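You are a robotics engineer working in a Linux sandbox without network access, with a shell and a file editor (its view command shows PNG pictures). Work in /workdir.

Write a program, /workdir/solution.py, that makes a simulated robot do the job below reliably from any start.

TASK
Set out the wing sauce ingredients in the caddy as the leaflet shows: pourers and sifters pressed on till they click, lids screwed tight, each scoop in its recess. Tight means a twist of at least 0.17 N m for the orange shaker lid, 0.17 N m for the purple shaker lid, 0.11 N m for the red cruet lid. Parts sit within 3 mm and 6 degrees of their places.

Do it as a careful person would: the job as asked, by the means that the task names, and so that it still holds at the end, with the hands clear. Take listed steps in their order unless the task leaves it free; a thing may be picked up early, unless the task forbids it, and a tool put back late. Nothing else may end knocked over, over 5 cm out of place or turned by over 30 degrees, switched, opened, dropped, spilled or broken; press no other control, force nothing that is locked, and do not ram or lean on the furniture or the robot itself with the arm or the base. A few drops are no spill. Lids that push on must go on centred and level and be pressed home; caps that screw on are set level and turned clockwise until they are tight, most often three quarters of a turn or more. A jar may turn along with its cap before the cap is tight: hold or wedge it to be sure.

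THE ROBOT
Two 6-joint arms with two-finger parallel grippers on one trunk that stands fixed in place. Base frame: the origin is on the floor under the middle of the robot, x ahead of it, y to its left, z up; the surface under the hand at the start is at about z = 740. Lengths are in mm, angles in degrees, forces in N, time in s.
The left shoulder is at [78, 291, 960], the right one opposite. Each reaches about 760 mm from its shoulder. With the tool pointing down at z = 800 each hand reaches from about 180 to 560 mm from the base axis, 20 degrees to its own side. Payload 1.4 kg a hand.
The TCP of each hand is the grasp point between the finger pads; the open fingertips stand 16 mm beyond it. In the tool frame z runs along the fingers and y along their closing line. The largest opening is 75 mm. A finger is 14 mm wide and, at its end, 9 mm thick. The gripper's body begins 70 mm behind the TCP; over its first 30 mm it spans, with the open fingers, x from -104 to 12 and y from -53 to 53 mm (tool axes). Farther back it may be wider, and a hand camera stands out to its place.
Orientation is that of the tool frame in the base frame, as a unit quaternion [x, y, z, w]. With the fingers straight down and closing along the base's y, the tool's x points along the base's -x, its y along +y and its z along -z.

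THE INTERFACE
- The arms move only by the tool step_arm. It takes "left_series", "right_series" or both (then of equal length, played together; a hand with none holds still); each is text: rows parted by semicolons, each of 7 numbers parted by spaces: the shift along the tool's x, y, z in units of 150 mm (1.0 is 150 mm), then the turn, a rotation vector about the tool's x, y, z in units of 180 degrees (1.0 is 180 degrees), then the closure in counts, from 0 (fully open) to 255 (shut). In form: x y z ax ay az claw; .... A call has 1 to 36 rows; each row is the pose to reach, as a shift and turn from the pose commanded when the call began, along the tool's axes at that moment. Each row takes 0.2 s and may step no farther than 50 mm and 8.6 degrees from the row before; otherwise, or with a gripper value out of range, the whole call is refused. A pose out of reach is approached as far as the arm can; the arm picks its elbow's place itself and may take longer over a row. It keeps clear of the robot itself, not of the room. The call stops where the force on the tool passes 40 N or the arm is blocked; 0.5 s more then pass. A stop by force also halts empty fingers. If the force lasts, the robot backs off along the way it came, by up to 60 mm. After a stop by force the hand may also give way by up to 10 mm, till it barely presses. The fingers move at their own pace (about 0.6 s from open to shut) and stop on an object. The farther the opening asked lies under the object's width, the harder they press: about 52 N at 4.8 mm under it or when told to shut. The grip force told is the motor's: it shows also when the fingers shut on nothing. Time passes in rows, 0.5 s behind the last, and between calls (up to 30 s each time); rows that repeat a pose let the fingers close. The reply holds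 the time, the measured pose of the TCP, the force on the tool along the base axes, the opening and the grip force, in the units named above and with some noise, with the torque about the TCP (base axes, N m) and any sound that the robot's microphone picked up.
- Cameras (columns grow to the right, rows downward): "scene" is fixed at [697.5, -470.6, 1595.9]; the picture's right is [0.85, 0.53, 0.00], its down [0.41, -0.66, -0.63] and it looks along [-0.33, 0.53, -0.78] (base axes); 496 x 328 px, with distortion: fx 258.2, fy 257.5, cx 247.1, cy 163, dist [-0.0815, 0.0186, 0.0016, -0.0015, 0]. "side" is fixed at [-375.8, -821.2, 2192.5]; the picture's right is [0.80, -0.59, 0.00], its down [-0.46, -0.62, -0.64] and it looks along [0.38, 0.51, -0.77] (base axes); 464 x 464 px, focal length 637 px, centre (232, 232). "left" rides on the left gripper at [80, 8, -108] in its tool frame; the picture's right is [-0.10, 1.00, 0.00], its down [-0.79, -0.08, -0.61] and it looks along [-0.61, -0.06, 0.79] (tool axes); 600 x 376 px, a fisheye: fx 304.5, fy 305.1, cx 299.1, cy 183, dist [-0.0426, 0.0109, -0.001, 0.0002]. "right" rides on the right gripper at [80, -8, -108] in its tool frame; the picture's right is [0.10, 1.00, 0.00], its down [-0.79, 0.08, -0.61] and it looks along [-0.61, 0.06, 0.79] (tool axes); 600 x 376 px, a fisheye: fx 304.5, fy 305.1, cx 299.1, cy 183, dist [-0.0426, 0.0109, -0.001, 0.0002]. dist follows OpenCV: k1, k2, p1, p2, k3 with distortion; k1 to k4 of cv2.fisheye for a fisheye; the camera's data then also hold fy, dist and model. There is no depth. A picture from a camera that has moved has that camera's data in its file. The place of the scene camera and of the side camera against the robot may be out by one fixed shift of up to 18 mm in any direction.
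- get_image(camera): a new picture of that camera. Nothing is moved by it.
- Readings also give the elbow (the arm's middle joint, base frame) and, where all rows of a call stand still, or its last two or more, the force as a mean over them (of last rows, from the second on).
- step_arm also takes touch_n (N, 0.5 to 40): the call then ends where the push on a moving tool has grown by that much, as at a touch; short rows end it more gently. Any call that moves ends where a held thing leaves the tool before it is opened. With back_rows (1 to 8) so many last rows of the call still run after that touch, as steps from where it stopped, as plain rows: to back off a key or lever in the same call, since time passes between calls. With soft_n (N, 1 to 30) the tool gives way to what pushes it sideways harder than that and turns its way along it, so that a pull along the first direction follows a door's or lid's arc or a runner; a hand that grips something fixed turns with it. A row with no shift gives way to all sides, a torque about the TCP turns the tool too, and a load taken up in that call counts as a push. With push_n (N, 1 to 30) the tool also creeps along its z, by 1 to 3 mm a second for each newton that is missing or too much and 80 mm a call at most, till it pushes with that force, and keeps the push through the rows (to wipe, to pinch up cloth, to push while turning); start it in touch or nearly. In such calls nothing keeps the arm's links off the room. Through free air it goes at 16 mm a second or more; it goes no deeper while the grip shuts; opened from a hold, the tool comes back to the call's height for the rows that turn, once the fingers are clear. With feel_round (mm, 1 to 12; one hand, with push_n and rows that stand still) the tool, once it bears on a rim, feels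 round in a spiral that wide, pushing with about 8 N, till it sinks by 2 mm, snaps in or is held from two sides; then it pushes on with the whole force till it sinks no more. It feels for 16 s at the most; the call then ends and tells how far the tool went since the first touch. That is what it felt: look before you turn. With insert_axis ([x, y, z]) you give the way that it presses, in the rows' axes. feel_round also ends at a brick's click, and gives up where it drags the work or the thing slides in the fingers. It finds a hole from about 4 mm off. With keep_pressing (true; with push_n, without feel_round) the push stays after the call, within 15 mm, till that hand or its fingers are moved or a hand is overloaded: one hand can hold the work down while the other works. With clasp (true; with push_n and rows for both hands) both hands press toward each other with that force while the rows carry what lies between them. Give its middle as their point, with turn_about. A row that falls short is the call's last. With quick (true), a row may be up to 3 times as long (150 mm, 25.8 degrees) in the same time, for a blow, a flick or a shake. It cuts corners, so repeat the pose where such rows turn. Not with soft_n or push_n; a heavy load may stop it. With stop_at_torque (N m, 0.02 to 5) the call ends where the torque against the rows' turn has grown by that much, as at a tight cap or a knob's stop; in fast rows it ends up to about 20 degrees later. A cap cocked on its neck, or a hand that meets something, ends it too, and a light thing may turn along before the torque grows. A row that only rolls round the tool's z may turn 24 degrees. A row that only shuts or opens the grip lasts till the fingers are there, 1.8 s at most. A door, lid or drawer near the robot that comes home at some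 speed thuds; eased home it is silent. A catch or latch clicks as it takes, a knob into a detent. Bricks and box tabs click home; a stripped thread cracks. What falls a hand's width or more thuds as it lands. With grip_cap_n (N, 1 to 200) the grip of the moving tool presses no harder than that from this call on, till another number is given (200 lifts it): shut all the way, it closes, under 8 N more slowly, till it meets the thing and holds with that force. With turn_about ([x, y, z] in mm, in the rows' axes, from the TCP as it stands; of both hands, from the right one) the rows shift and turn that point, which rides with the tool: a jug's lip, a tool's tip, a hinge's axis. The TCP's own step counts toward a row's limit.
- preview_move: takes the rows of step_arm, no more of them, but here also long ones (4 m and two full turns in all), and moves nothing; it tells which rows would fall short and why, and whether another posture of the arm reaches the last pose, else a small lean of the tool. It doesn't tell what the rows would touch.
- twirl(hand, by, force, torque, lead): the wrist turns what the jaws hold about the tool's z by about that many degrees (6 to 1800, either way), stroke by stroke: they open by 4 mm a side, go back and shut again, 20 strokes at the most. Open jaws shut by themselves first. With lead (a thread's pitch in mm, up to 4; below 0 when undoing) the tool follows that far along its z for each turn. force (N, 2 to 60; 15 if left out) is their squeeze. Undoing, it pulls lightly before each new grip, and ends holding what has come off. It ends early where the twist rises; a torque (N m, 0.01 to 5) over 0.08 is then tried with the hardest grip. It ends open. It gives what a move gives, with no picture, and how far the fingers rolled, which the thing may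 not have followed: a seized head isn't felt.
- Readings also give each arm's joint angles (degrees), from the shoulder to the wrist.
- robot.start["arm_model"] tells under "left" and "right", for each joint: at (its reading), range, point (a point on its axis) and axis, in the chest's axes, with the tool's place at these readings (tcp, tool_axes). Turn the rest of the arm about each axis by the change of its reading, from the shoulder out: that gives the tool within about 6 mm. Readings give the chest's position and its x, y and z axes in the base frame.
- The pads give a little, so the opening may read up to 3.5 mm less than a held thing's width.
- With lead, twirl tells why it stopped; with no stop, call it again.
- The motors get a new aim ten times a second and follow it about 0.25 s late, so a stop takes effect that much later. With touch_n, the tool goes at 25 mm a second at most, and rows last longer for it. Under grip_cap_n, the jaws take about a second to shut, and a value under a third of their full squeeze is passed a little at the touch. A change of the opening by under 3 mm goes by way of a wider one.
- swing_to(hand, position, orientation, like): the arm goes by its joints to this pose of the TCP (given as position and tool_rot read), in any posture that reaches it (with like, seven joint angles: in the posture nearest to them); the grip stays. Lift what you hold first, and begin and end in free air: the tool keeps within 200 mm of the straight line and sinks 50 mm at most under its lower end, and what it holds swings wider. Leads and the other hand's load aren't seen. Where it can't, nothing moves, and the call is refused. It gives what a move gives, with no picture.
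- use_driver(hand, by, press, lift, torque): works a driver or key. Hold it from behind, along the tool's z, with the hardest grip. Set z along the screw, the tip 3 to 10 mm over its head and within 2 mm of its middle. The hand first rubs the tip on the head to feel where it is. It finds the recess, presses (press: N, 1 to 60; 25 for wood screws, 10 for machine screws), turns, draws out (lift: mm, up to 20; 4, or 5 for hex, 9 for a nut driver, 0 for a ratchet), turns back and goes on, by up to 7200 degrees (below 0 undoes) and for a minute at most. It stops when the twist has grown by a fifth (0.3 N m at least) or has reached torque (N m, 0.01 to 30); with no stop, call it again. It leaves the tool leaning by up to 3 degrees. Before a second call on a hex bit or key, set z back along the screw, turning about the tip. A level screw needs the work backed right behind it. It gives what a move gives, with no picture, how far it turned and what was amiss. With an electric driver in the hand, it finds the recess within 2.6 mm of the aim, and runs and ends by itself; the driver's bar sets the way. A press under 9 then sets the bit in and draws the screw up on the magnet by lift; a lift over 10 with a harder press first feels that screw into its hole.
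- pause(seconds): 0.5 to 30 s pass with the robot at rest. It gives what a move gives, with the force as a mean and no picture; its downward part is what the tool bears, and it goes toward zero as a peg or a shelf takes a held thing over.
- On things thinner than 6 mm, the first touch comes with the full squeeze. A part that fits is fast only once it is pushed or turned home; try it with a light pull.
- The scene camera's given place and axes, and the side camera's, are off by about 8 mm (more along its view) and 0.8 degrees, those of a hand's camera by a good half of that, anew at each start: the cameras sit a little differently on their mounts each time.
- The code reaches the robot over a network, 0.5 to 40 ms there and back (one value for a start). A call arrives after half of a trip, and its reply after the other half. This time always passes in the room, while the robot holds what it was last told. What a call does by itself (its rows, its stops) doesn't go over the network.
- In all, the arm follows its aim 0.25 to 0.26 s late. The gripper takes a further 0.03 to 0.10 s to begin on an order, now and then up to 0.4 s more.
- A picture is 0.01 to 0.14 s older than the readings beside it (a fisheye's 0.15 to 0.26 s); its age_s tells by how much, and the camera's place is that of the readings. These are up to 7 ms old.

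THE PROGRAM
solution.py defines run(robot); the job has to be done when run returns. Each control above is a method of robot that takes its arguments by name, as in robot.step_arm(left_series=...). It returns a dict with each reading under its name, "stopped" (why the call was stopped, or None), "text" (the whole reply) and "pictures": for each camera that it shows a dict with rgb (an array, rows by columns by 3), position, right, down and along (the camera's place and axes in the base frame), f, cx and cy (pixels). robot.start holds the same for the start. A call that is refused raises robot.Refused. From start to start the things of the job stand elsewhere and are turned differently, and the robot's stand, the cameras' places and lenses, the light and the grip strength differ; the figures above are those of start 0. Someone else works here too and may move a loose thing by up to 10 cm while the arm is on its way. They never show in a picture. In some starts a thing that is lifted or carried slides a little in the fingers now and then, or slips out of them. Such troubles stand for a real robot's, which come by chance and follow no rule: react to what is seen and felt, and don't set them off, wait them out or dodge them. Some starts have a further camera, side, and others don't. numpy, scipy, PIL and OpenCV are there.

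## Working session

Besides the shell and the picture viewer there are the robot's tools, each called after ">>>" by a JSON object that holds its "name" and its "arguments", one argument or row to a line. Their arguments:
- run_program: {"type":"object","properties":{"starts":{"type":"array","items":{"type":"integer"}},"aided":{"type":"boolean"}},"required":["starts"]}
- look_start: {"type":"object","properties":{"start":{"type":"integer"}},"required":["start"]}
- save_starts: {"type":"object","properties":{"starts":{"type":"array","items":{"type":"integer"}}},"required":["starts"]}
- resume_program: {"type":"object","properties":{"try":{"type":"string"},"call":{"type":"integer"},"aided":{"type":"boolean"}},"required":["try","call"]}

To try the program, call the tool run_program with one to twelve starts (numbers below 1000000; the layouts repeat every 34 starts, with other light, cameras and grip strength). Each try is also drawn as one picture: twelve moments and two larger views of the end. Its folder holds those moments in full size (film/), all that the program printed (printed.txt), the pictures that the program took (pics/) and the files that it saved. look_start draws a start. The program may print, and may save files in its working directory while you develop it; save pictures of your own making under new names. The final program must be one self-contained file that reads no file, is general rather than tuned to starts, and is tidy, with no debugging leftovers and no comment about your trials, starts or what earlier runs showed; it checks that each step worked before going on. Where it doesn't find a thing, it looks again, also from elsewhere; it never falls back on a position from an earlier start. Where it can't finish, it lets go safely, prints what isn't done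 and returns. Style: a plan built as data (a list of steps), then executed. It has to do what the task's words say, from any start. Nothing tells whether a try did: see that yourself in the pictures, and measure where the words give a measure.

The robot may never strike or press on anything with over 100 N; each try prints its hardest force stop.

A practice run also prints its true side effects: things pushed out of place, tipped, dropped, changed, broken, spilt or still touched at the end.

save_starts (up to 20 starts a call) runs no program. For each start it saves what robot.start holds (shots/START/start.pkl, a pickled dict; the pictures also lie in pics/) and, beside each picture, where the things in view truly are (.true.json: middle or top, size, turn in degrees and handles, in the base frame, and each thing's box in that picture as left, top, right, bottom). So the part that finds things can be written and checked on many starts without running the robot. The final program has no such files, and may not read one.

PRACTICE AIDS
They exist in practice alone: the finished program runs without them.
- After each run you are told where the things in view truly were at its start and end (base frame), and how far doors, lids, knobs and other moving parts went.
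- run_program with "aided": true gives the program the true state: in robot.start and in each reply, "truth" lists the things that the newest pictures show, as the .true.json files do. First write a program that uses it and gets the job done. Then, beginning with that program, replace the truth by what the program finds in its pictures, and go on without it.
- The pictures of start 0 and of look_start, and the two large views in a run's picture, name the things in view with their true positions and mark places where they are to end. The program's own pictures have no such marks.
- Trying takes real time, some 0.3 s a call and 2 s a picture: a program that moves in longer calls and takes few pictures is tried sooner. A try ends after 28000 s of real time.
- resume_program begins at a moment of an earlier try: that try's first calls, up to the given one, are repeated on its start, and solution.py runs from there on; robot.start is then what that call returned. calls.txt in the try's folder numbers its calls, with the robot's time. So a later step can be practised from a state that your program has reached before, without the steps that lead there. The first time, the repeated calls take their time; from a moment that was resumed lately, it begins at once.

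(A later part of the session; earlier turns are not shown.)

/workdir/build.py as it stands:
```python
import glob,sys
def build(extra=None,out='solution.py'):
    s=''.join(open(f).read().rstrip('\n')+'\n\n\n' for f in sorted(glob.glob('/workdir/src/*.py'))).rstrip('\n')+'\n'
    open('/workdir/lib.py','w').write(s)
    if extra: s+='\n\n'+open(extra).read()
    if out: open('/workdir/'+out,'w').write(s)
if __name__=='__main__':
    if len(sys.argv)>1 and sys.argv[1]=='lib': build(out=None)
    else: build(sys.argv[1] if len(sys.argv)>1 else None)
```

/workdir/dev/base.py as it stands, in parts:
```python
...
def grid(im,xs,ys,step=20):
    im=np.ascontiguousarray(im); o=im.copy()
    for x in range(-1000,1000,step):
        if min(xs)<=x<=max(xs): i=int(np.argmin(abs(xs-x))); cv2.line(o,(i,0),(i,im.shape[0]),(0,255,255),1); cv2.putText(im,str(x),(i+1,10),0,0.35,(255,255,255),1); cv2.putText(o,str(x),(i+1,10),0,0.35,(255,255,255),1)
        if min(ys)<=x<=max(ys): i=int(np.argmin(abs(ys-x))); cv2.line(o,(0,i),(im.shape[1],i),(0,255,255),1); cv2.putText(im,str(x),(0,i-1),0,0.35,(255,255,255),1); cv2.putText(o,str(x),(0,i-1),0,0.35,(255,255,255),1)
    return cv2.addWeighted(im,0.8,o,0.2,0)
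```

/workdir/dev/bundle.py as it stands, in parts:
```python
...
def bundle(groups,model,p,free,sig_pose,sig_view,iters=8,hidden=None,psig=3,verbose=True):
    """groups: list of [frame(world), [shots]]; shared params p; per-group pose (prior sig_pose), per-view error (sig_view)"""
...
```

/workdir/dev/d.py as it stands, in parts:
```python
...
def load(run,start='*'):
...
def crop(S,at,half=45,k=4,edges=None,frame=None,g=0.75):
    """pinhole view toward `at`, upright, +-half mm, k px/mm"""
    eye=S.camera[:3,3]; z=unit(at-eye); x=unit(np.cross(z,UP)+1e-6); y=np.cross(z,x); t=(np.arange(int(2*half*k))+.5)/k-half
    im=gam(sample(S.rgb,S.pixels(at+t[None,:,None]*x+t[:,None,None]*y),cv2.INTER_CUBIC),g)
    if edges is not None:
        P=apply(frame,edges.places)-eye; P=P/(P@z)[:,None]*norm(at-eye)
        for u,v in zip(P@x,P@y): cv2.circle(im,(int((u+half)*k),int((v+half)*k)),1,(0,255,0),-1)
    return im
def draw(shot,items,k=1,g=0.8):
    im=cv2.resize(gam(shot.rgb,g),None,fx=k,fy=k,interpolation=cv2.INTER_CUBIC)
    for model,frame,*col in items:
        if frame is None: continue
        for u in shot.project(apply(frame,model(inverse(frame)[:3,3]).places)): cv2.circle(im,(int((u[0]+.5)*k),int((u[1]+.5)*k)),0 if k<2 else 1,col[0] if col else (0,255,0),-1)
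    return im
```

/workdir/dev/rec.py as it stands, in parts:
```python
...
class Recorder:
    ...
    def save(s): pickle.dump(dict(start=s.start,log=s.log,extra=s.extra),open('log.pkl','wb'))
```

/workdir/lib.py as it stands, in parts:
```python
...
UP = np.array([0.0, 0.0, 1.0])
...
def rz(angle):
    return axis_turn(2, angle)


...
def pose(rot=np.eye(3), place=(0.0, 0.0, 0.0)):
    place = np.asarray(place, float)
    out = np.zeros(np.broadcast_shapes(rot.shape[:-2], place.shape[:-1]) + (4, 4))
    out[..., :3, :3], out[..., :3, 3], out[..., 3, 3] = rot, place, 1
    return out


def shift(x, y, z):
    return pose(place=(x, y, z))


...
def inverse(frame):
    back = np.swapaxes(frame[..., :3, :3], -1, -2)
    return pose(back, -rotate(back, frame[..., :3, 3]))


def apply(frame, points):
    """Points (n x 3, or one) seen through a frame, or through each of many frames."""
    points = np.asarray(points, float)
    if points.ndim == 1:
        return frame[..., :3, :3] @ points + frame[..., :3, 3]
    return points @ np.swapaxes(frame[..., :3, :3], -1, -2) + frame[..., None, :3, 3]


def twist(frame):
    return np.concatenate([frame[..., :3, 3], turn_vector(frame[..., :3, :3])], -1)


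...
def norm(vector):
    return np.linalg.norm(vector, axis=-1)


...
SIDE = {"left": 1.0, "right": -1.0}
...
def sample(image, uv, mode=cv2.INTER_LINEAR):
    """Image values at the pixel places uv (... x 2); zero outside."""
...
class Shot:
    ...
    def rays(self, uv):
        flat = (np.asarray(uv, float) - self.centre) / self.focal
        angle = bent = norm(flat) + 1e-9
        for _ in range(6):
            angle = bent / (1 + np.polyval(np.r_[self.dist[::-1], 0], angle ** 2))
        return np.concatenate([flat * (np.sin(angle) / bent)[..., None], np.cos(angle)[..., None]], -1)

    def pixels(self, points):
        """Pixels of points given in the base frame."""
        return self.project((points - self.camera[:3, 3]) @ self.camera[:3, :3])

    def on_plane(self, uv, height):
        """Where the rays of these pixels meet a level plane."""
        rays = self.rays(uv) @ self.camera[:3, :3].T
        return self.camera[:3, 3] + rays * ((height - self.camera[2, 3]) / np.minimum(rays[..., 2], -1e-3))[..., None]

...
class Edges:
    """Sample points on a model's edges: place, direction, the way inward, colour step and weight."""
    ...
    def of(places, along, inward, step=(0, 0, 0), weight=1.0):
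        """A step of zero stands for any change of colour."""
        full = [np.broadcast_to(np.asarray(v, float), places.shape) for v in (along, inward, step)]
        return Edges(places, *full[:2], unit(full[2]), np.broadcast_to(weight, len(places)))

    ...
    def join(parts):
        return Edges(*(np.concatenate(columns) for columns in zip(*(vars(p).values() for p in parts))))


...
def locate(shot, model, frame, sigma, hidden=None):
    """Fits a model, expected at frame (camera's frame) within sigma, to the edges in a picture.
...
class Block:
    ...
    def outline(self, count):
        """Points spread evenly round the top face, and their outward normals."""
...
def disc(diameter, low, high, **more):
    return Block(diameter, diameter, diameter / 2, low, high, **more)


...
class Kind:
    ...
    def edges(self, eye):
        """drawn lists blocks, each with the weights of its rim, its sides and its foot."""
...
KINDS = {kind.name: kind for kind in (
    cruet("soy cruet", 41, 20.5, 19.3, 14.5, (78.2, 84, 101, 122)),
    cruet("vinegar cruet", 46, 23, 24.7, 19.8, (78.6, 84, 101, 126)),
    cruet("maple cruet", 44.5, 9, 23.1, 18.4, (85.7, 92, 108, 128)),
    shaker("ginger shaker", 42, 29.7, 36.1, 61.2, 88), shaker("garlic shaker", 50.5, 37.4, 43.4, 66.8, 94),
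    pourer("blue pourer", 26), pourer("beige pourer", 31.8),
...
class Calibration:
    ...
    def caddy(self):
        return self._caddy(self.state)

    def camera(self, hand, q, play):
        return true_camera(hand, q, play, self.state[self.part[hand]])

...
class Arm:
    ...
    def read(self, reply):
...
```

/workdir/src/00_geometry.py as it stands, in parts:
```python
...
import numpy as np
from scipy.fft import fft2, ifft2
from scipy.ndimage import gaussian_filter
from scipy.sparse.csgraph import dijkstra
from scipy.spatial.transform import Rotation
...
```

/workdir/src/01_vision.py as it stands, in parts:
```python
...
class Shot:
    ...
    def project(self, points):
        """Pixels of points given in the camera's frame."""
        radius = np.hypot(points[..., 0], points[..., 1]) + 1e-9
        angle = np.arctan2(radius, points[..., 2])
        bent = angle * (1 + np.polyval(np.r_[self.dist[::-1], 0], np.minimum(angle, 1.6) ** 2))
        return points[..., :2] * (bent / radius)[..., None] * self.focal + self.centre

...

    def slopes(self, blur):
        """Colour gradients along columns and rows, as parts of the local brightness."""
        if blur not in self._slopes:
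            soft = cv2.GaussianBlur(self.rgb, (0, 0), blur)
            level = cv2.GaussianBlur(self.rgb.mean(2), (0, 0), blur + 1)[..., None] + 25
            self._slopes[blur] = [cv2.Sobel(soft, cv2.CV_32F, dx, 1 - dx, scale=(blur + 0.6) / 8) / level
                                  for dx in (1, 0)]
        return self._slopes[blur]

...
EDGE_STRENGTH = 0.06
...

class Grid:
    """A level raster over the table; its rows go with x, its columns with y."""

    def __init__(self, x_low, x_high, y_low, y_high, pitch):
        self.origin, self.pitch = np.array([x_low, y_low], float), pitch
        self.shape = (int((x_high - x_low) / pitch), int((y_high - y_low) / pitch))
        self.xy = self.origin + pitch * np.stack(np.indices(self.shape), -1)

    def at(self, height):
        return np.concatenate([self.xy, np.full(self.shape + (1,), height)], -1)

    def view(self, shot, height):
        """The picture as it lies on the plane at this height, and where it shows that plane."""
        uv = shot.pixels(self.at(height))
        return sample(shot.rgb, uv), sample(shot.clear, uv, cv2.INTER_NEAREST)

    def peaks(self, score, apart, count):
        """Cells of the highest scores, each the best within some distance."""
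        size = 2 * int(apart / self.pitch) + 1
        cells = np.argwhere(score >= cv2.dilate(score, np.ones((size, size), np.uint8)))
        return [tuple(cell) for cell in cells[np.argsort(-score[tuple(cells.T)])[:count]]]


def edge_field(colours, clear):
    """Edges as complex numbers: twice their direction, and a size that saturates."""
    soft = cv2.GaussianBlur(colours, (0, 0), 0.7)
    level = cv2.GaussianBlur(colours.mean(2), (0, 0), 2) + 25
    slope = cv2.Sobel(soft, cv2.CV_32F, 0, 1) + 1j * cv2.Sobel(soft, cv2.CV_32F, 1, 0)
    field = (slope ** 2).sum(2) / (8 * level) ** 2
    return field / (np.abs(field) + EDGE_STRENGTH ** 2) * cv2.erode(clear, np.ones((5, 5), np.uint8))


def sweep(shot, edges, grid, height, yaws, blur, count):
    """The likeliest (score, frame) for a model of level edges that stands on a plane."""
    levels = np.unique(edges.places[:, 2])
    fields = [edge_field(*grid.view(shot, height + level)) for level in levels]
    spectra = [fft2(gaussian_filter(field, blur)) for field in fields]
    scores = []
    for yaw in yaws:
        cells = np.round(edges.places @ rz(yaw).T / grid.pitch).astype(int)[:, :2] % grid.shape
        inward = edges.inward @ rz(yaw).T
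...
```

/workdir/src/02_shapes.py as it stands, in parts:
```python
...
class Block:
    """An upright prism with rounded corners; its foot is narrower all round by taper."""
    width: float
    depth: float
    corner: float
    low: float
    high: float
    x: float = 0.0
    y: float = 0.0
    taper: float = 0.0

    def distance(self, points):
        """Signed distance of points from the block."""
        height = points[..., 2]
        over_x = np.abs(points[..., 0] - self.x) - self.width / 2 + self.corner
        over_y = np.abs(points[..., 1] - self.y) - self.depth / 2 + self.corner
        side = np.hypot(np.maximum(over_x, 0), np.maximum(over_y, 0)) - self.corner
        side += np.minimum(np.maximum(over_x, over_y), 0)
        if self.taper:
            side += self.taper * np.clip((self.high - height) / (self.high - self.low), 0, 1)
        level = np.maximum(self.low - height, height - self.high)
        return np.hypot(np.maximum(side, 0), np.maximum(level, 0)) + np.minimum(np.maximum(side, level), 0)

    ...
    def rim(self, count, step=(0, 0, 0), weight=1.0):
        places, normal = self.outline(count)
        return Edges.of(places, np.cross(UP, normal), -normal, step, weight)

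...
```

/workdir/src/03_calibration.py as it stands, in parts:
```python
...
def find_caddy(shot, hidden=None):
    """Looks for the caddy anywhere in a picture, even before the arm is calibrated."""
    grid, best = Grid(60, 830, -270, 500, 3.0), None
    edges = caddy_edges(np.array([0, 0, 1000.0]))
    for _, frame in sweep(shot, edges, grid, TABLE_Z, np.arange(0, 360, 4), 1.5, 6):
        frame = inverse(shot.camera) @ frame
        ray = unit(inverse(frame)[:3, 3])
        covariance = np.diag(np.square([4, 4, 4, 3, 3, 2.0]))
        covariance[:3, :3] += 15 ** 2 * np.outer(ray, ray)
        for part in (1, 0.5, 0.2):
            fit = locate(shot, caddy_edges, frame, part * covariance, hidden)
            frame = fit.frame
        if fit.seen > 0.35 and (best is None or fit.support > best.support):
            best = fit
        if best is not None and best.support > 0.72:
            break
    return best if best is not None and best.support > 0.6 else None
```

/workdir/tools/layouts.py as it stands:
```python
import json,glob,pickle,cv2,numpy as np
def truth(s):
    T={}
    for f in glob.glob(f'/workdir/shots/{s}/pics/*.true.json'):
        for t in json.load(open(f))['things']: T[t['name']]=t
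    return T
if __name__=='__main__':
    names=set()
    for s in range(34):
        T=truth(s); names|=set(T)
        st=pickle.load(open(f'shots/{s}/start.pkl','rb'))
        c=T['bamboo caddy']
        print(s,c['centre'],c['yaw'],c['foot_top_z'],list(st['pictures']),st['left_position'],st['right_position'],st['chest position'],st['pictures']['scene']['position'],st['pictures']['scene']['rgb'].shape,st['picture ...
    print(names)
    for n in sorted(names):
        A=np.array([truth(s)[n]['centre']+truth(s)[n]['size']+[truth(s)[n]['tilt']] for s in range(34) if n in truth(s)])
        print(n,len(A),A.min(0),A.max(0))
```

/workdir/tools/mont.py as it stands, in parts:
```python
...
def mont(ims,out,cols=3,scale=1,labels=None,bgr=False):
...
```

View /workdir/view/a.png

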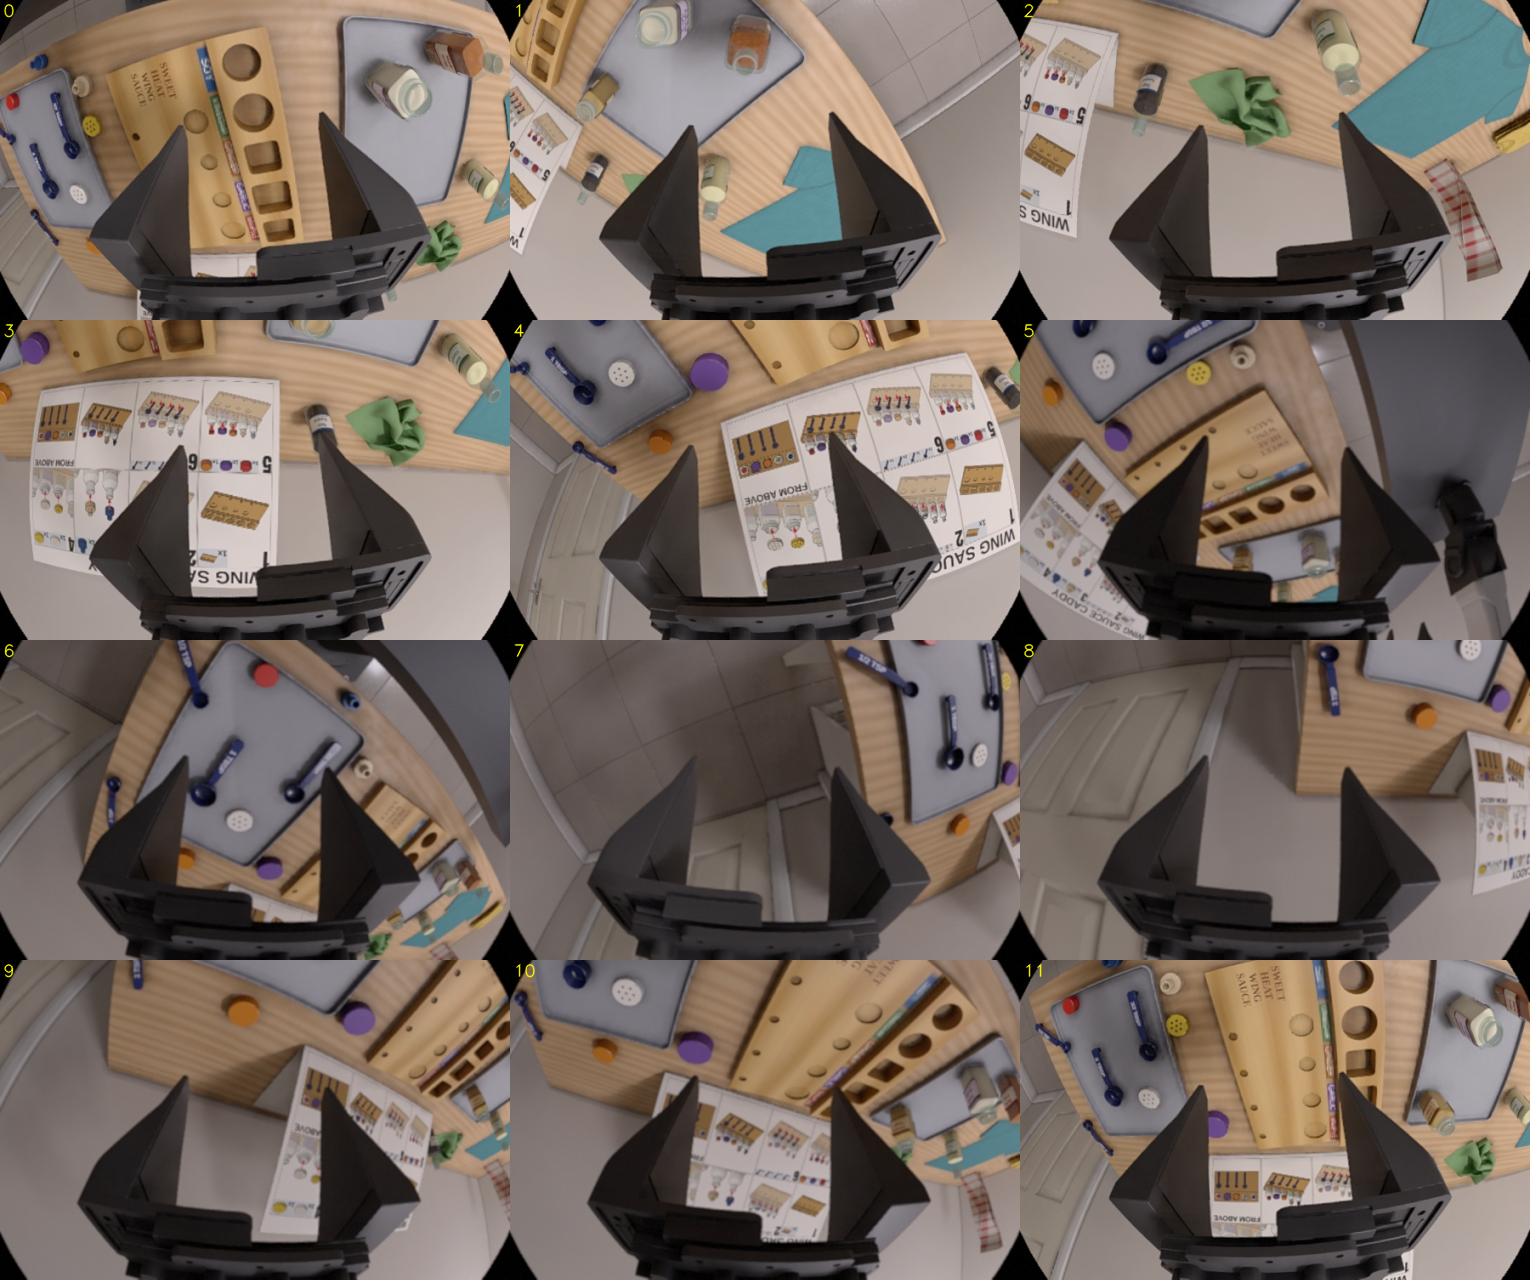

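```bash
cd /workdir && cat dev/bundle.py; python3 tools/layouts.py | tail -17 | cut -c1-200; python3 - <<'E'
import sys; sys.path.insert(0,'/workdir/dev')
from d import *
shots,cal,F=load(14,9); S=shots[15]
k=600/510
print(S.on_plane(np.array([[43,390-320],[279,380-320]])*k,740))
S2=shots[16]; print(S2.on_plane(np.array([[722-510,424-320],[966-510,353-320]])*k,740))
foot=S.on_plane(np.array([[279,60]])*k,740)[0]
for uv,SS in (((278,588-320),S),((1077-1020,236),shots[14])):
    r=SS.rays(np.array(uv)*k)@SS.camera[:3,:3].T; t=(foot[1]-SS.camera[1,3])/r[1]; print(SS.camera[:3,3],r)
# triangulate top-left corner
A=[];b=[]
for uv,SS in (((278,588-320),S),((1077-1020,236),shots[14])):
    r=SS.rays(np.array(uv)*k)@SS.camera[:3,:3].T; P=np.eye(3)-np.outer(r,r); A.append(P); b.append(P@SS.camera[:3,3])
print(np.linalg.lstsq(np.vstack(A),np.concatenate(b),rcond=None)[0])
E
```

```text
from d import *
def bundle(groups,model,p,free,sig_pose,sig_view,iters=8,hidden=None,psig=3,verbose=True):
    """groups: list of [frame(world), [shots]]; shared params p; per-group pose (prior sig_pose), per-view error (sig_view)"""
    G0=[g[0].copy() for g in groups]; sig_pose=np.array(sig_pose,float); sig_view=np.array(sig_view,float); p0=dict(p); n=len(free); out=[]
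    for it in range(iters):
        N=n+6*len(groups); H=np.zeros((N,N)); g=np.zeros(N); H[:n,:n]=np.eye(n)/psig**2; g[:n]=[(p0[k]-p[k])/psig**2 for k in free]; out=[]
        for gi,(W,V) in enumerate(groups):
            ix=np.r_[np.arange(n),n+6*gi+np.arange(6)]; H[ix[n:],ix[n:]]+=1/sig_pose**2; g[ix[n:]]-=twist(inverse(G0[gi])@W)/sig_pose**2
            for S in V:
                e0=inverse(S.camera)@W; hid=hidden(S) if hidden else None
                f=locate(S,lambda eye:model(p,eye),e0,np.hypot(sig_view,sig_pose*(.6 if it==0 else .2 if it==1 else 0)),hid); out.append((S,f))
                if f.support<0.35 or f.seen<0.25: continue
                eye=inverse(f.frame)[:3,3]; e=model(p,eye); uv,nrm,mot=edge_pixels(S,e,f.frame); o,st=nearest_edges(S,uv,nrm,e.step,3 if it<iters//2 else 2); J=[]
                for k in free:
                    e2=model({**p,k:p[k]+1e-3},eye); J.append(((S.project(apply(f.frame,e2.places))-uv)*nrm).sum(1)/1e-3 if len(e2)==len(e) else 0*o)
                J=np.array(J).reshape(n,len(o)).T; J[np.abs(J)>20]=0; B=np.einsum('nd,ndk->nk',nrm,mot)
                w=2*e.weight*(st/(st+.06))**2/(1+(o/(1.5 if it<iters//2 else .7))**2)*(sample(S.clear,uv,0)>0)
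                if hid: w=w*~hid(apply(f.frame,e.places))
                r=o+B@twist(inverse(e0)@f.frame); X=np.hstack([J,B]); A=np.linalg.inv(B.T@(B*w[:,None])+np.diag(1/sig_view**2)); XB=X.T@(B*w[:,None])
                H[np.ix_(ix,ix)]+=X.T@(X*w[:,None])-XB@A@XB.T; g[ix]+=X.T@(w*r)-XB@A@(B.T@(w*r))
        d=np.linalg.solve(H,g)
        for k,dv in zip(free,d): p[k]+=float(np.clip(dv,-3,3))
        for gi,grp in enumerate(groups): grp[0]=grp[0]@from_twist(d[n+6*gi:n+6*gi+6])
    sd=np.sqrt(np.diag(np.linalg.inv(H)))
    if verbose: print({k:f'{p[k]:.2f}±{s:.2f}' for k,s in zip(free,sd)},'sup',np.array([f.support for S,f in out]))
    return out
{'purple shaker lid', 'garlic shaker', 'half teaspoon scoop', 'orange shaker lid', 'soy cruet', 'beige pourer', 'yellow sifter', 'bamboo caddy', 'teaspoon scoop', 'ginger shaker', 'tablespoon scoop', 
bamboo caddy 34 [328.  10. 757. 324. 220.  34.   0.] [540. 219. 757. 324. 220.  34.   0.]
beige pourer 34 [ 173. -449.  754.   32.   32.   29.    0.] [721. 144. 758.  32.  32.  29.   0.]
blue pourer 34 [ 205. -467.  754.   26.   26.   29.    0.] [683.  12. 758.  26.  26.  29.   0.]
garlic shaker 34 [288. 320. 787.  51.  51.  94.   0.] [698. 660. 791.  51.  51.  94.   0.]
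ginger shaker 34 [190.  68. 784.  42.  42.  88.   0.] [613. 690. 788.  42.  42.  88.   0.]
half tablespoon scoop 34 [ 225. -313.  748.   33.  118.   16.    0.] [570. 218. 752.  33. 118.  16.   0.]
half teaspoon scoop 34 [ 217. -443.  741.   24.  113.   16.    0.] [562. -55. 753.  24. 113.  16.  12.]
maple cruet 34 [260.  18. 804.  45.  45. 128.   0.] [763. 589. 808.  45.  45. 128.   0.]
orange shaker lid 34 [ 264. -464.  750.   43.   43.   20.    0.] [723. 191. 754.  43.  43.  20.   0.]
purple shaker lid 34 [ 214. -410.  750.   51.   51.   20.    0.] [723. 174. 754.  51.  51.  20.   0.]
soy cruet 34 [200.  99. 801.  41.  41. 122.   0.] [735. 712. 805.  41.  41. 122.   0.]
tablespoon scoop 34 [ 220. -472.  750.   41.  122.   19.    0.] [715. -35. 754.  41. 122.  19.   0.]
teaspoon scoop 34 [ 197. -302.  748.   29.  116.   16.    0.] [621.  82. 752.  29. 116.  16.   4.]
vinegar cruet 34 [281. 243. 803.  46.  46. 126.   0.] [604. 698. 807.  46.  46. 126.   0.]
white sifter 34 [ 237. -401.  745.   43.   43.   10.    0.] [714. 240. 749.  43.  43.  10.   0.]
yellow sifter 34 [ 271. -422.  745.   35.   35.   10.    0.] [710.  91. 749.  35.  35.  10.   0.]
[[640.24  18.91 740.  ]
 [648.07 438.05 740.  ]]
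[[649.44  11.54 740.  ]
 [653.68 442.04 740.  ]]
[ 418.94  367.29 1055.93] [ 0.98  0.18 -0.12]
[ 388.33  531.08 1040.27] [ 0.97 -0.24 -0.09]
[ 781.43  434.73 1007.83]
```

```bash
cd /workdir && python3 - <<'E'
import sys; sys.path.insert(0,'/workdir/dev')
from d import *
from layouts import truth
for s in range(34):
    for n,t in truth(s).items():
        if t['tilt']>0: print(s,t)
def leaf(p,eye):
    w,l,a=p['w']/2,p['l'],np.radians(p['a']); upv=np.array([np.sin(a),0,np.cos(a)]); t=np.linspace(.03,.97,30)[:,None]; Y=np.array([0,1.,0]); z=p['z']*UP
    W=(1,1,1.5)
    return Edges.join([Edges.of(z+(2*t-1)*w*Y,Y,upv,(0.3,1,2)),Edges.of(z+(2*t-1)*w*Y+l*upv,Y,-upv),Edges.of(z+w*Y+t*l*upv,upv,-Y),Edges.of(z-w*Y+t*l*upv,upv,Y)])
from bundle import bundle
shots,cal,F=load(14,9); p=dict(w=424,l=298,a=26,z=0)
G=[[pose(rz(-1),[647,228,740]),[shots[i] for i in (0,6,7,14,15,16,21)]]]
out=bundle(G,leaf,p,['w','l','a'],[8,8,.1,.01,.01,2],[3,3,3,.4,.4,.4],10,psig=5); print(twist(G[0][0]))
mont([draw(S,[(lambda e:leaf(p,e),f.frame)]) for S,f in out[3:]],'view/a.png',2,1)
E
```

```text
9 {'name': 'half teaspoon scoop', 'centre': [305.0, -244.0, 753.0], 'size': [24.0, 113.0, 16.0], 'yaw': -40.0, 'tilt': 7, 'foot_top_z': [739.0, 766.0], 'box': [5, 84, 52, 137]}
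14 {'name': 'half teaspoon scoop', 'centre': [358.0, -388.0, 751.0], 'size': [24.0, 113.0, 16.0], 'yaw': -173.0, 'tilt': 3, 'foot_top_z': [740.0, 763.0], 'box': [-33, 179, -19, 193]}
15 {'name': 'half teaspoon scoop', 'centre': [280.0, -382.0, 751.0], 'size': [24.0, 113.0, 16.0], 'yaw': -29.0, 'tilt': 4, 'foot_top_z': [739.0, 764.0], 'box': [4, 99, 58, 146]}
18 {'name': 'teaspoon scoop', 'centre': [489.0, -294.0, 751.0], 'size': [29.0, 116.0, 16.0], 'yaw': 126.0, 'tilt': 4, 'foot_top_z': [739.0, 762.0], 'box': [54, 168, 104, 216]}
26 {'name': 'half teaspoon scoop', 'centre': [517.0, -436.0, 741.0], 'size': [24.0, 113.0, 16.0], 'yaw': -29.0, 'tilt': 12, 'foot_top_z': [721.0, 761.0], 'box': [-18, 215, 4, 238]}
29 {'name': 'half teaspoon scoop', 'centre': [507.0, -293.0, 751.0], 'size': [24.0, 113.0, 16.0], 'yaw': -122.0, 'tilt': 5, 'foot_top_z': [739.0, 762.0], 'box': [-6, 215, 12, 245]}
30 {'name': 'half teaspoon scoop', 'centre': [299.0, -343.0, 751.0], 'size': [24.0, 113.0, 16.0], 'yaw': 155.0, 'tilt': 3, 'foot_top_z': [740.0, 762.0], 'box': [13, 93, 60, 136]}
32 {'name': 'half teaspoon scoop', 'centre': [455.0, -280.0, 752.0], 'size': [24.0, 113.0, 16.0], 'yaw': -149.0, 'tilt': 4, 'foot_top_z': [739.0, 764.0], 'box': [3, 182, 12, 205]}
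{'w': '425.65±1.53', 'l': '304.20±1.14', 'a': '29.54±0.28'} sup [0.97 0.97 0.99 0.95 0.98 0.99 0.97]
[644.53 224.76 740.02   0.     0.    -0.88]
```

View /workdir/view/a.png

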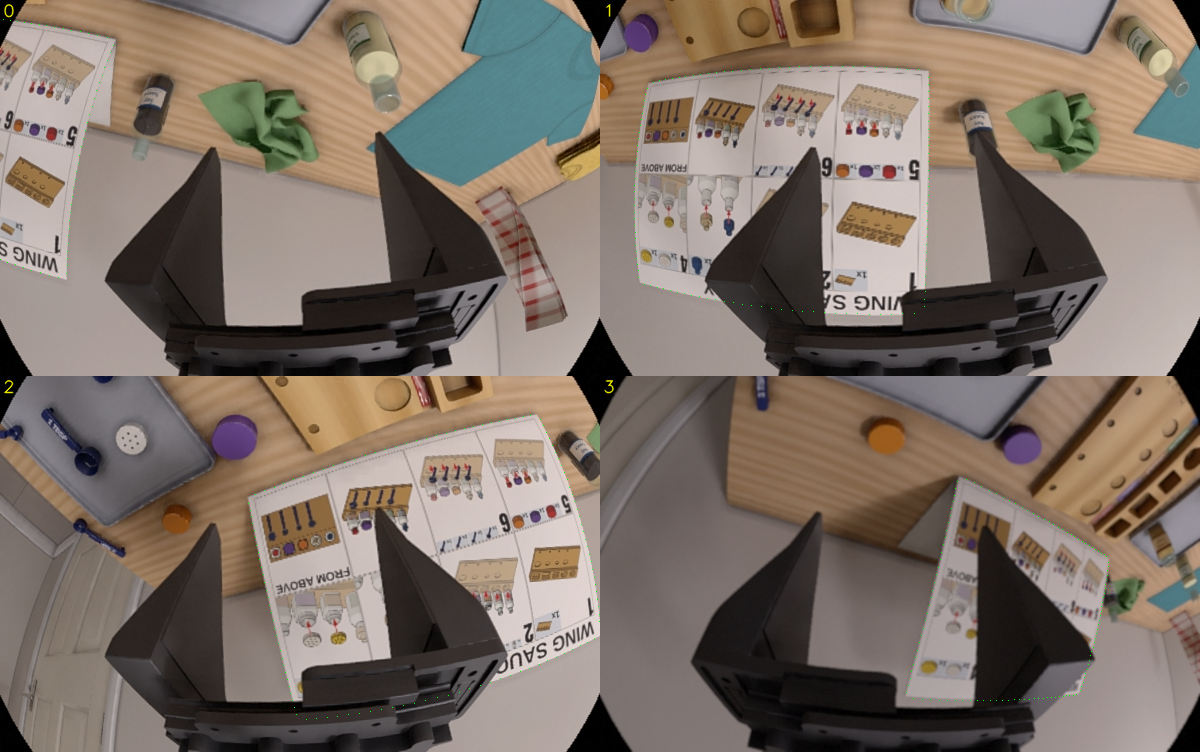

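```bash
cd /workdir
cat > dev/colours.py <<'E'
from d import *
from layouts import truth
def frames(s,cal):
    T=truth(s%34); c=T['bamboo caddy']; G=cal.caddy@inverse(pose(rz(c['yaw']),[*c['centre'][:2],740])); F={}
    for n,t in T.items():
        if n not in KINDS: continue
        F[n]=G@pose(rz(t['yaw']),[*t['centre'][:2],t['centre'][2]-t['size'][2]/2])
        if 'scoop' in n: F[n]=F[n]@shift(0,t['size'][1]/2-t['size'][0]/2,0)
    return F
def deck(shots,cal):
    P=apply(cal.caddy,np.array([[x,y,18] for x in range(-70,150,15) for y in (-70,-55,-40)])); out={}
    for h in SIDE:
        v=[sample(S.rgb,S.pixels(P))[sample(S.clear,S.pixels(P),0)>0] for S in shots if S.hand==h and S.tag=='cal']; out[h]=np.median(np.vstack(v),0)
    return out
if __name__=='__main__':
    C={n:[] for n in KINDS}; ims=[]
    for run,s in ((15,0),(14,1),(14,2),(14,3),(14,7),(14,9),(14,12)):
        shots,cal,_=load(run,s); shots=[S for S in shots if S.tag in('cal','survey')]; F=frames(s,cal); D=deck(shots,cal); print(s,D); row=[]
        for n,k in KINDS.items():
            if n not in F: row.append(np.zeros((90,90,3),np.uint8)); continue
            b=k.drawn[-1][0] if k.family=='bottle' else k.drawn[0][0]; c=apply(F[n],[0,0,b.high]); got=[]
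            for S in shots:
                e=S.camera[:3,3]-c; q=e[2]/norm(e)**2*300
                if not sample(S.clear,S.pixels(c+25*np.array([[1,0,0],[-1,0,0],[0,1,0],[0,-1,0]])),0).all() or q<0.4: continue
                f=locate(S,k.edges,inverse(S.camera)@F[n],np.array([6,6,4,.3,.3,5 if k.period else .01])); W=S.camera@f.frame
                if f.support<0.55: continue
                P=apply(W,disc(b.width*.65,0,b.high).outline(16)[0]); col=np.log((np.median(sample(S.rgb,S.pixels(P)),0)+8)/(D[S.hand]+8)); C[n].append(col); got.append((q,S,W,f.support))
            if got: q,S,W,su=max(got,key=lambda g:g[0]); im=crop(S,apply(W,[0,0,k.top/2]),45 if k.family!='bottle' else 75,1 if k.family!='bottle' else .6); cv2.putText(im,'%d %.2f'%(len(got),su),(0,10),0,.35,(255,255,0))
            row.append(im if got else np.zeros((90,90,3),np.uint8))
        ims+=row
    for n,c in C.items():
        if c: c=np.array(c); m=c.mean(1); print(f'{n:24s}',len(c),np.median(c,0),'bright sd %.2f'%m.std(),'chroma sd',(c-m[:,None]).std(0))
    from PIL import Image
    Image.fromarray(np.vstack([np.hstack(ims[i:i+16]) for i in range(0,len(ims),16)])).save('/workdir/view/a.png')
E
cd dev && time python3 colours.py
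```

```text
0 {'left': array([135.75, 109.32,  68.27], dtype=float32), 'right': array([188.13, 159.84, 125.56], dtype=float32)}
1 {'left': array([119.51,  93.36,  55.79], dtype=float32), 'right': array([166.  , 140.55, 103.04], dtype=float32)}
2 {'left': array([157.94, 120.32,  68.73], dtype=float32), 'right': array([173.02, 138.77,  99.76], dtype=float32)}
3 {'left': array([141.81, 111.38,  68.94], dtype=float32), 'right': array([142.35, 110.97,  70.11], dtype=float32)}
7 {'left': array([126.17,  96.4 ,  56.35], dtype=float32), 'right': array([146.58, 116.47,  87.28], dtype=float32)}
9 {'left': array([163.17, 120.27,  69.98], dtype=float32), 'right': array([154.17, 116.3 ,  78.6 ], dtype=float32)}
12 {'left': array([124.41,  92.84,  48.92], dtype=float32), 'right': array([146.43, 111.06,  64.97], dtype=float32)}
soy cruet                10 [-0.99 -0.81 -0.32] bright sd 0.09 chroma sd [0.01 0.01 0.02]
vinegar cruet            15 [0.22 0.45 0.71] bright sd 0.09 chroma sd [0.01 0.01 0.02]
maple cruet              19 [-0.07 -0.28 -0.32] bright sd 0.10 chroma sd [0.04 0.02 0.06]
ginger shaker            23 [-0.09  0.04  0.18] bright sd 0.11 chroma sd [0.05 0.03 0.06]
garlic shaker            19 [0.07 0.33 0.73] bright sd 0.10 chroma sd [0.03 0.01 0.04]
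blue pourer              11 [-1.81 -1.04 -0.13] bright sd 0.14 chroma sd [0.13 0.03 0.13]
beige pourer             38 [-0.14 -0.05  0.13] bright sd 0.12 chroma sd [0.04 0.02 0.06]
yellow sifter            18 [-0.01  0.05 -0.63] bright sd 0.22 chroma sd [0.07 0.05 0.12]
white sifter             33 [0.05 0.26 0.68] bright sd 0.17 chroma sd [0.04 0.02 0.06]
orange shaker lid        30 [-0.05 -0.38 -1.15] bright sd 0.15 chroma sd [0.06 0.04 0.1 ]
purple shaker lid        38 [-0.66 -0.76  0.26] bright sd 0.17 chroma sd [0.03 0.09 0.12]
half teaspoon scoop      11 [-2.68 -2.29 -1.19] bright sd 0.14 chroma sd [0.04 0.03 0.06]
teaspoon scoop           14 [-2.55 -2.19 -1.03] bright sd 0.20 chroma sd [0.07 0.04 0.1 ]
half tablespoon scoop    37 [-2.48 -2.11 -0.94] bright sd 0.24 chroma sd [0.07 0.03 0.09]
tablespoon scoop         18 [-2.51 -2.17 -1.01] bright sd 0.20 chroma sd [0.08 0.04 0.12]
real	0m26.505s
user	0m48.166s
sys	0m1.129s
```

View /workdir/view/a.png

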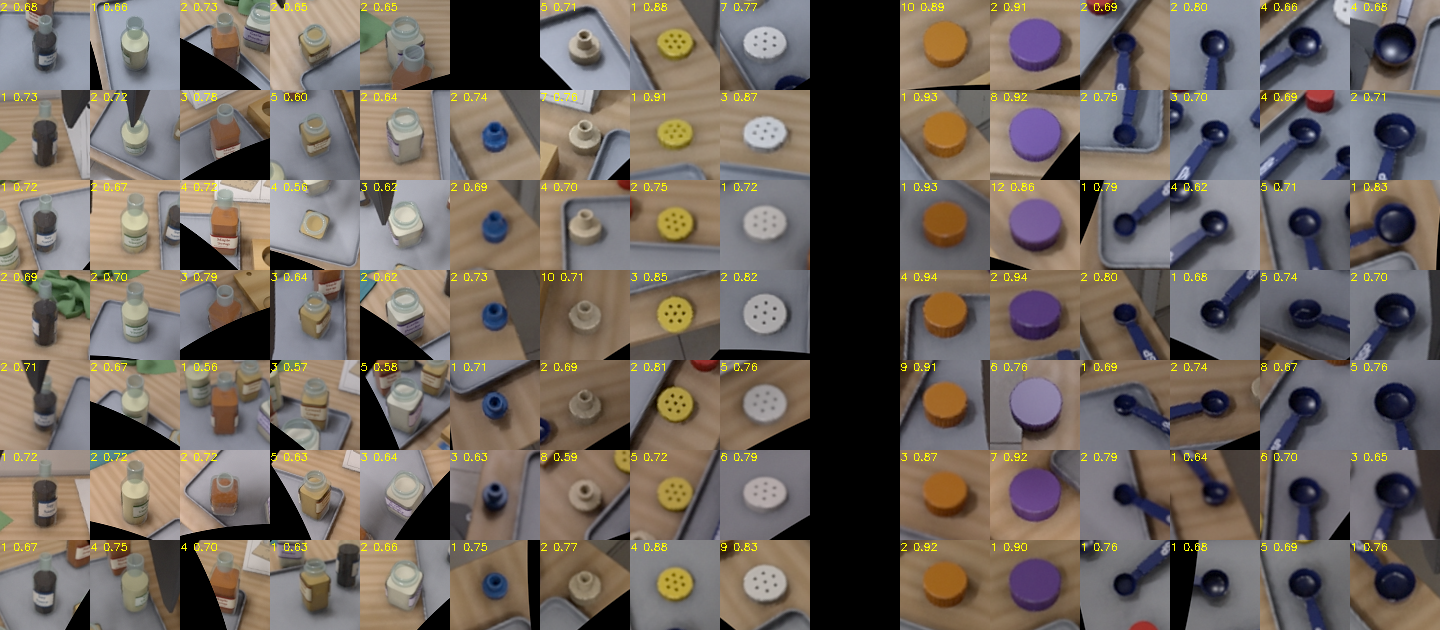

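```bash
cd /workdir && python3 - <<'E'
import re
# ---- vision: faster grid, weighted sweep
s=open('src/01_vision.py').read()
a=s.index('\n\nclass Grid:')
s=s[:a].rstrip('\n')+'''


class Grid:
    """A level raster over the table; its rows go with x, its columns with y."""

    def __init__(self, low, high, pitch):
        self.low, self.pitch = np.array(low, float), pitch
        self.shape = tuple(next_fast_len(int(size)) * 4 for size in np.ceil((high - self.low) / pitch / 4))
        self.xy = self.low + pitch * np.stack(np.indices(self.shape), -1)

    def view(self, shot, height):
        """The picture as it lies on the plane at this height, and where it shows that plane."""
        coarse = self.xy[::4, ::4] + 1.5 * self.pitch
        uv = shot.pixels(np.concatenate([coarse, np.full(coarse.shape[:2] + (1,), height)], -1))
        uv = cv2.resize(uv.astype(np.float32), self.shape[::-1])
        return cv2.remap(shot.rgb, uv, None, cv2.INTER_LINEAR), cv2.remap(shot.clear, uv, None, cv2.INTER_NEAREST)

    def peaks(self, score, apart, count):
        """Cells of the highest scores, each the best within some distance."""
        size = 2 * int(apart / self.pitch) + 1
        cells = np.argwhere((score >= cv2.dilate(score, np.ones((size, size), np.uint8))) & (score > 0))
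        return [tuple(cell) for cell in cells[np.argsort(-score[tuple(cells.T)])[:count]]]


def edge_field(colours, clear, blur):
    """Edges as complex numbers: twice their direction, and a size that saturates."""
    soft, total = cv2.GaussianBlur(colours, (0, 0), 0.7), np.ones((1, 3))
    level = cv2.GaussianBlur(cv2.transform(colours, total / 3), (0, 0), 2) + 25
    down, across = cv2.Sobel(soft, cv2.CV_32F, 0, 1), cv2.Sobel(soft, cv2.CV_32F, 1, 0)
    real, imaginary = cv2.transform(down * down - across * across, total), cv2.transform(2 * down * across, total)
    scale = cv2.erode(clear, np.ones((5, 5), np.uint8)) / (np.hypot(real, imaginary) + (8 * EDGE_STRENGTH * level) ** 2)
    return cv2.GaussianBlur(real * scale, (0, 0), blur) + 1j * cv2.GaussianBlur(imaginary * scale, (0, 0), blur)


def sweep(shot, edges, grid, height, yaws, blur, count, favour=1.0):
    """The likeliest (score, frame) for a model of level edges that stands on a plane."""
    levels = np.unique(edges.places[:, 2])
    spectra = [fft2(edge_field(*grid.view(shot, height + level), blur)) for level in levels]
    scores = []
    for yaw in yaws:
        cells = np.round(edges.places @ rz(yaw).T / grid.pitch).astype(int)[:, :2] % grid.shape
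        inward = edges.inward @ rz(yaw).T
        phase, total = edges.weight * (inward[:, 0] + 1j * inward[:, 1]) ** 2, 0
        for level, spectrum in zip(levels, spectra):
            pattern, chosen = np.zeros(grid.shape, np.complex64), edges.places[:, 2] == level
            np.add.at(pattern, tuple(cells[chosen].T), phase[chosen])
            total = total + spectrum * fft2(pattern).conj()
        scores.append(ifft2(total).real / edges.weight.sum())
    score, turned = np.max(scores, 0) * favour, np.argmax(scores, 0)
    return [(score[cell], pose(rz(yaws[turned[cell]]), np.r_[grid.xy[cell], height]))
            for cell in grid.peaks(score, 12, count)]
'''
s=s.replace('''    def slopes(self, blur):''','''    def quality(self, points, cameras=None):
        """How well points on the table show, from this camera or from others like it; 1 is good."""
        cameras = self.camera if cameras is None else cameras
        seen = apply(inverse(cameras), points)
        clear = sample(cv2.erode(self.clear, np.ones((25, 25), np.uint8)), self.project(seen), cv2.INTER_NEAREST)
        return clear * 300 * (cameras[..., 2, 3, None] - points[:, 2]) / norm(seen) ** 2

    def slopes(self, blur):''')
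open('src/01_vision.py','w').write(s)
s=open('src/00_geometry.py').read()
s=s.replace("from scipy.fft import fft2, ifft2\nfrom scipy.ndimage import gaussian_filter\n","from scipy.fft import fft2, ifft2, next_fast_len\n")
open('src/00_geometry.py','w').write(s)
s=open('src/03_calibration.py').read()
s=s.replace("Grid(60, 830, -270, 500, 3.0)","Grid((60, -270), (830, 500), 3.0)")
open('src/03_calibration.py','w').write(s)
s=open('src/02_shapes.py').read()
s=s.replace('''"""An upright prism with rounded corners; its foot is narrower all round by taper."""''','''"""An upright prism with rounded corners; its foot is narrower all round by taper. With a wall, it is hollow."""''')
s=s.replace("    taper: float = 0.0\n","    taper: float = 0.0\n    wall: float = 0.0\n")
s=s.replace("        level = np.maximum(self.low","        if self.wall:\n            side = np.abs(side + self.wall / 2) - self.wall / 2\n        level = np.maximum(self.low")
open('src/02_shapes.py','w').write(s)
E
cat > /tmp/t.py <<'E'
import sys; sys.path.insert(0,'/workdir/dev')
from d import *
from bundle import bundle
shots,cal,F=load(15); print(len(shots))
S=[S for S in shots if S.tag=='survey']
def tray(p,eye):
    o=Block(p['w'],p['d'],p['c'],0,p['h']); i=Block(p['w']-2*p['t'],p['d']-2*p['t'],p['c']-p['t'],0,p['h'])
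    return Edges.join([o.rim(120),i.rim(120,weight=.5),o.foot(120,eye,weight=.5)])
for at,idx in (((395,-153),None),):
    W=pose(rz(0),[*at,740]); P=apply(W,Block(320,240,16,0,12).outline(30)[0]); V=sorted(shots,key=lambda S:-S.quality(P).mean())[:14]
    p=dict(w=320,d=240,c=16,h=12,t=4); G=[[W,V]]; out=bundle(G,tray,p,['w','d','c','t','h'],[8,8,1,.1,.1,2],[3,3,3,.4,.4,.4],10); print(twist(G[0][0]))
    ims=[]
    for S,f in out[:6]:
        Wf=S.camera@f.frame; c=P[np.argmax(S.quality(P))]; ims.append(crop(S,c,40,5)); ims.append(crop(S,c,40,5,tray(p,inverse(f.frame)[:3,3]),Wf))
mont(ims[:8],'view/a.png',4)
E
python3 build.py lib && python3 /tmp/t.py
```

```text
86Traceback (most recent call last):
  File "/tmp/t.py", line 10, in <module>
    W=pose(rz(0),[*at,740]); P=apply(W,Block(320,240,16,0,12).outline(30)[0]); V=sorted(shots,key=lambda S:-S.quality(P).mean())[:14]
                                                                                 ~~~~~~^^^^^^^^^^^^^^^^^^^^^^^^^^^^^^^^^^^^^^^^^
  File "/tmp/t.py", line 10, in <lambda>
    W=pose(rz(0),[*at,740]); P=apply(W,Block(320,240,16,0,12).outline(30)[0]); V=sorted(shots,key=lambda S:-S.quality(P).mean())[:14]
                                                                                                            ~~~~~~~~~^^^
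  File "/workdir/lib.py", line 244, in quality
    return clear * 300 * (cameras[..., 2, 3, None] - points[:, 2]) / norm(seen) ** 2
           ~~~~~~^~~~~
OverflowError: Python integer 300 out of bounds for uint8
```

View /workdir/view/a.png

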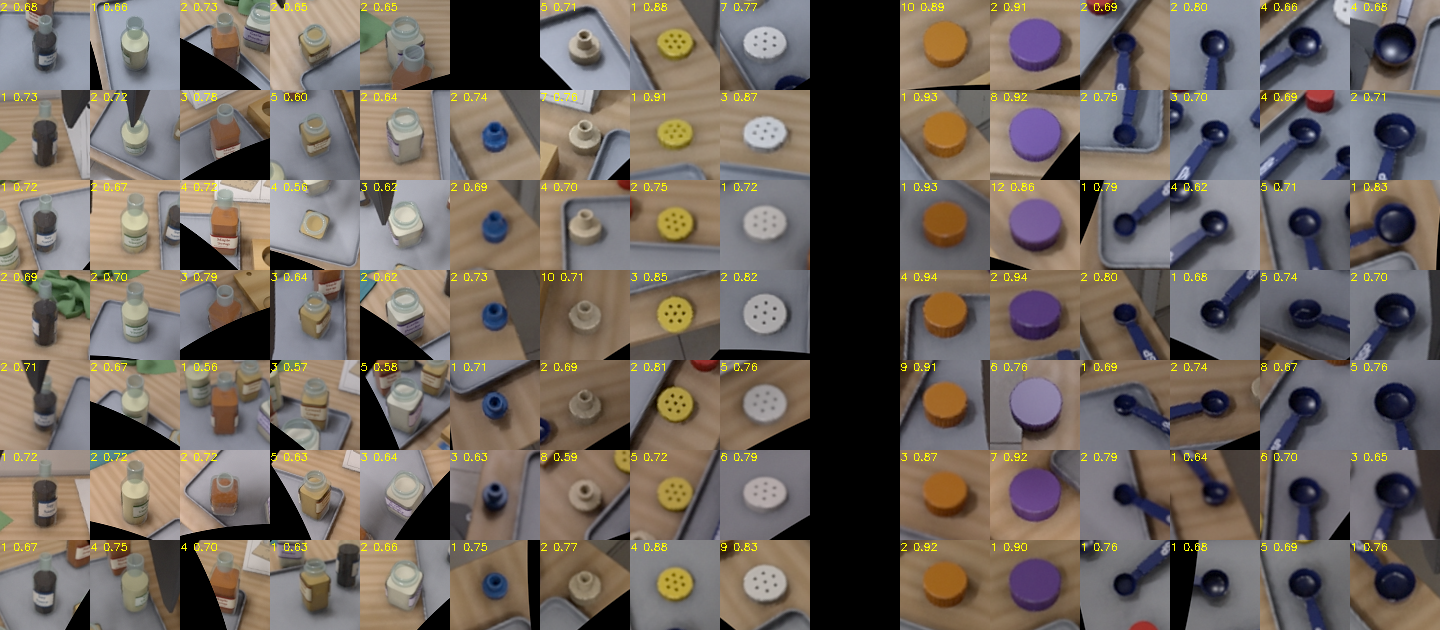

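```bash
cd /workdir && sed -i 's/return clear \* 300 \* (cameras/return 300.0 * clear * (cameras/' src/01_vision.py && python3 build.py lib && python3 /tmp/t.py
```

```text
86
{'w': '319.06±1.24', 'd': '239.84±0.94', 'c': '16.01±0.49', 't': '2.42±0.07', 'h': '11.72±0.36'} sup [0.82 0.88 0.76 0.73 0.66 0.77 0.93 0.73 0.67 0.77 0.75 0.69 0.68 0.71]
[ 395.82 -153.65  739.83   -0.14    0.04    0.08]
```

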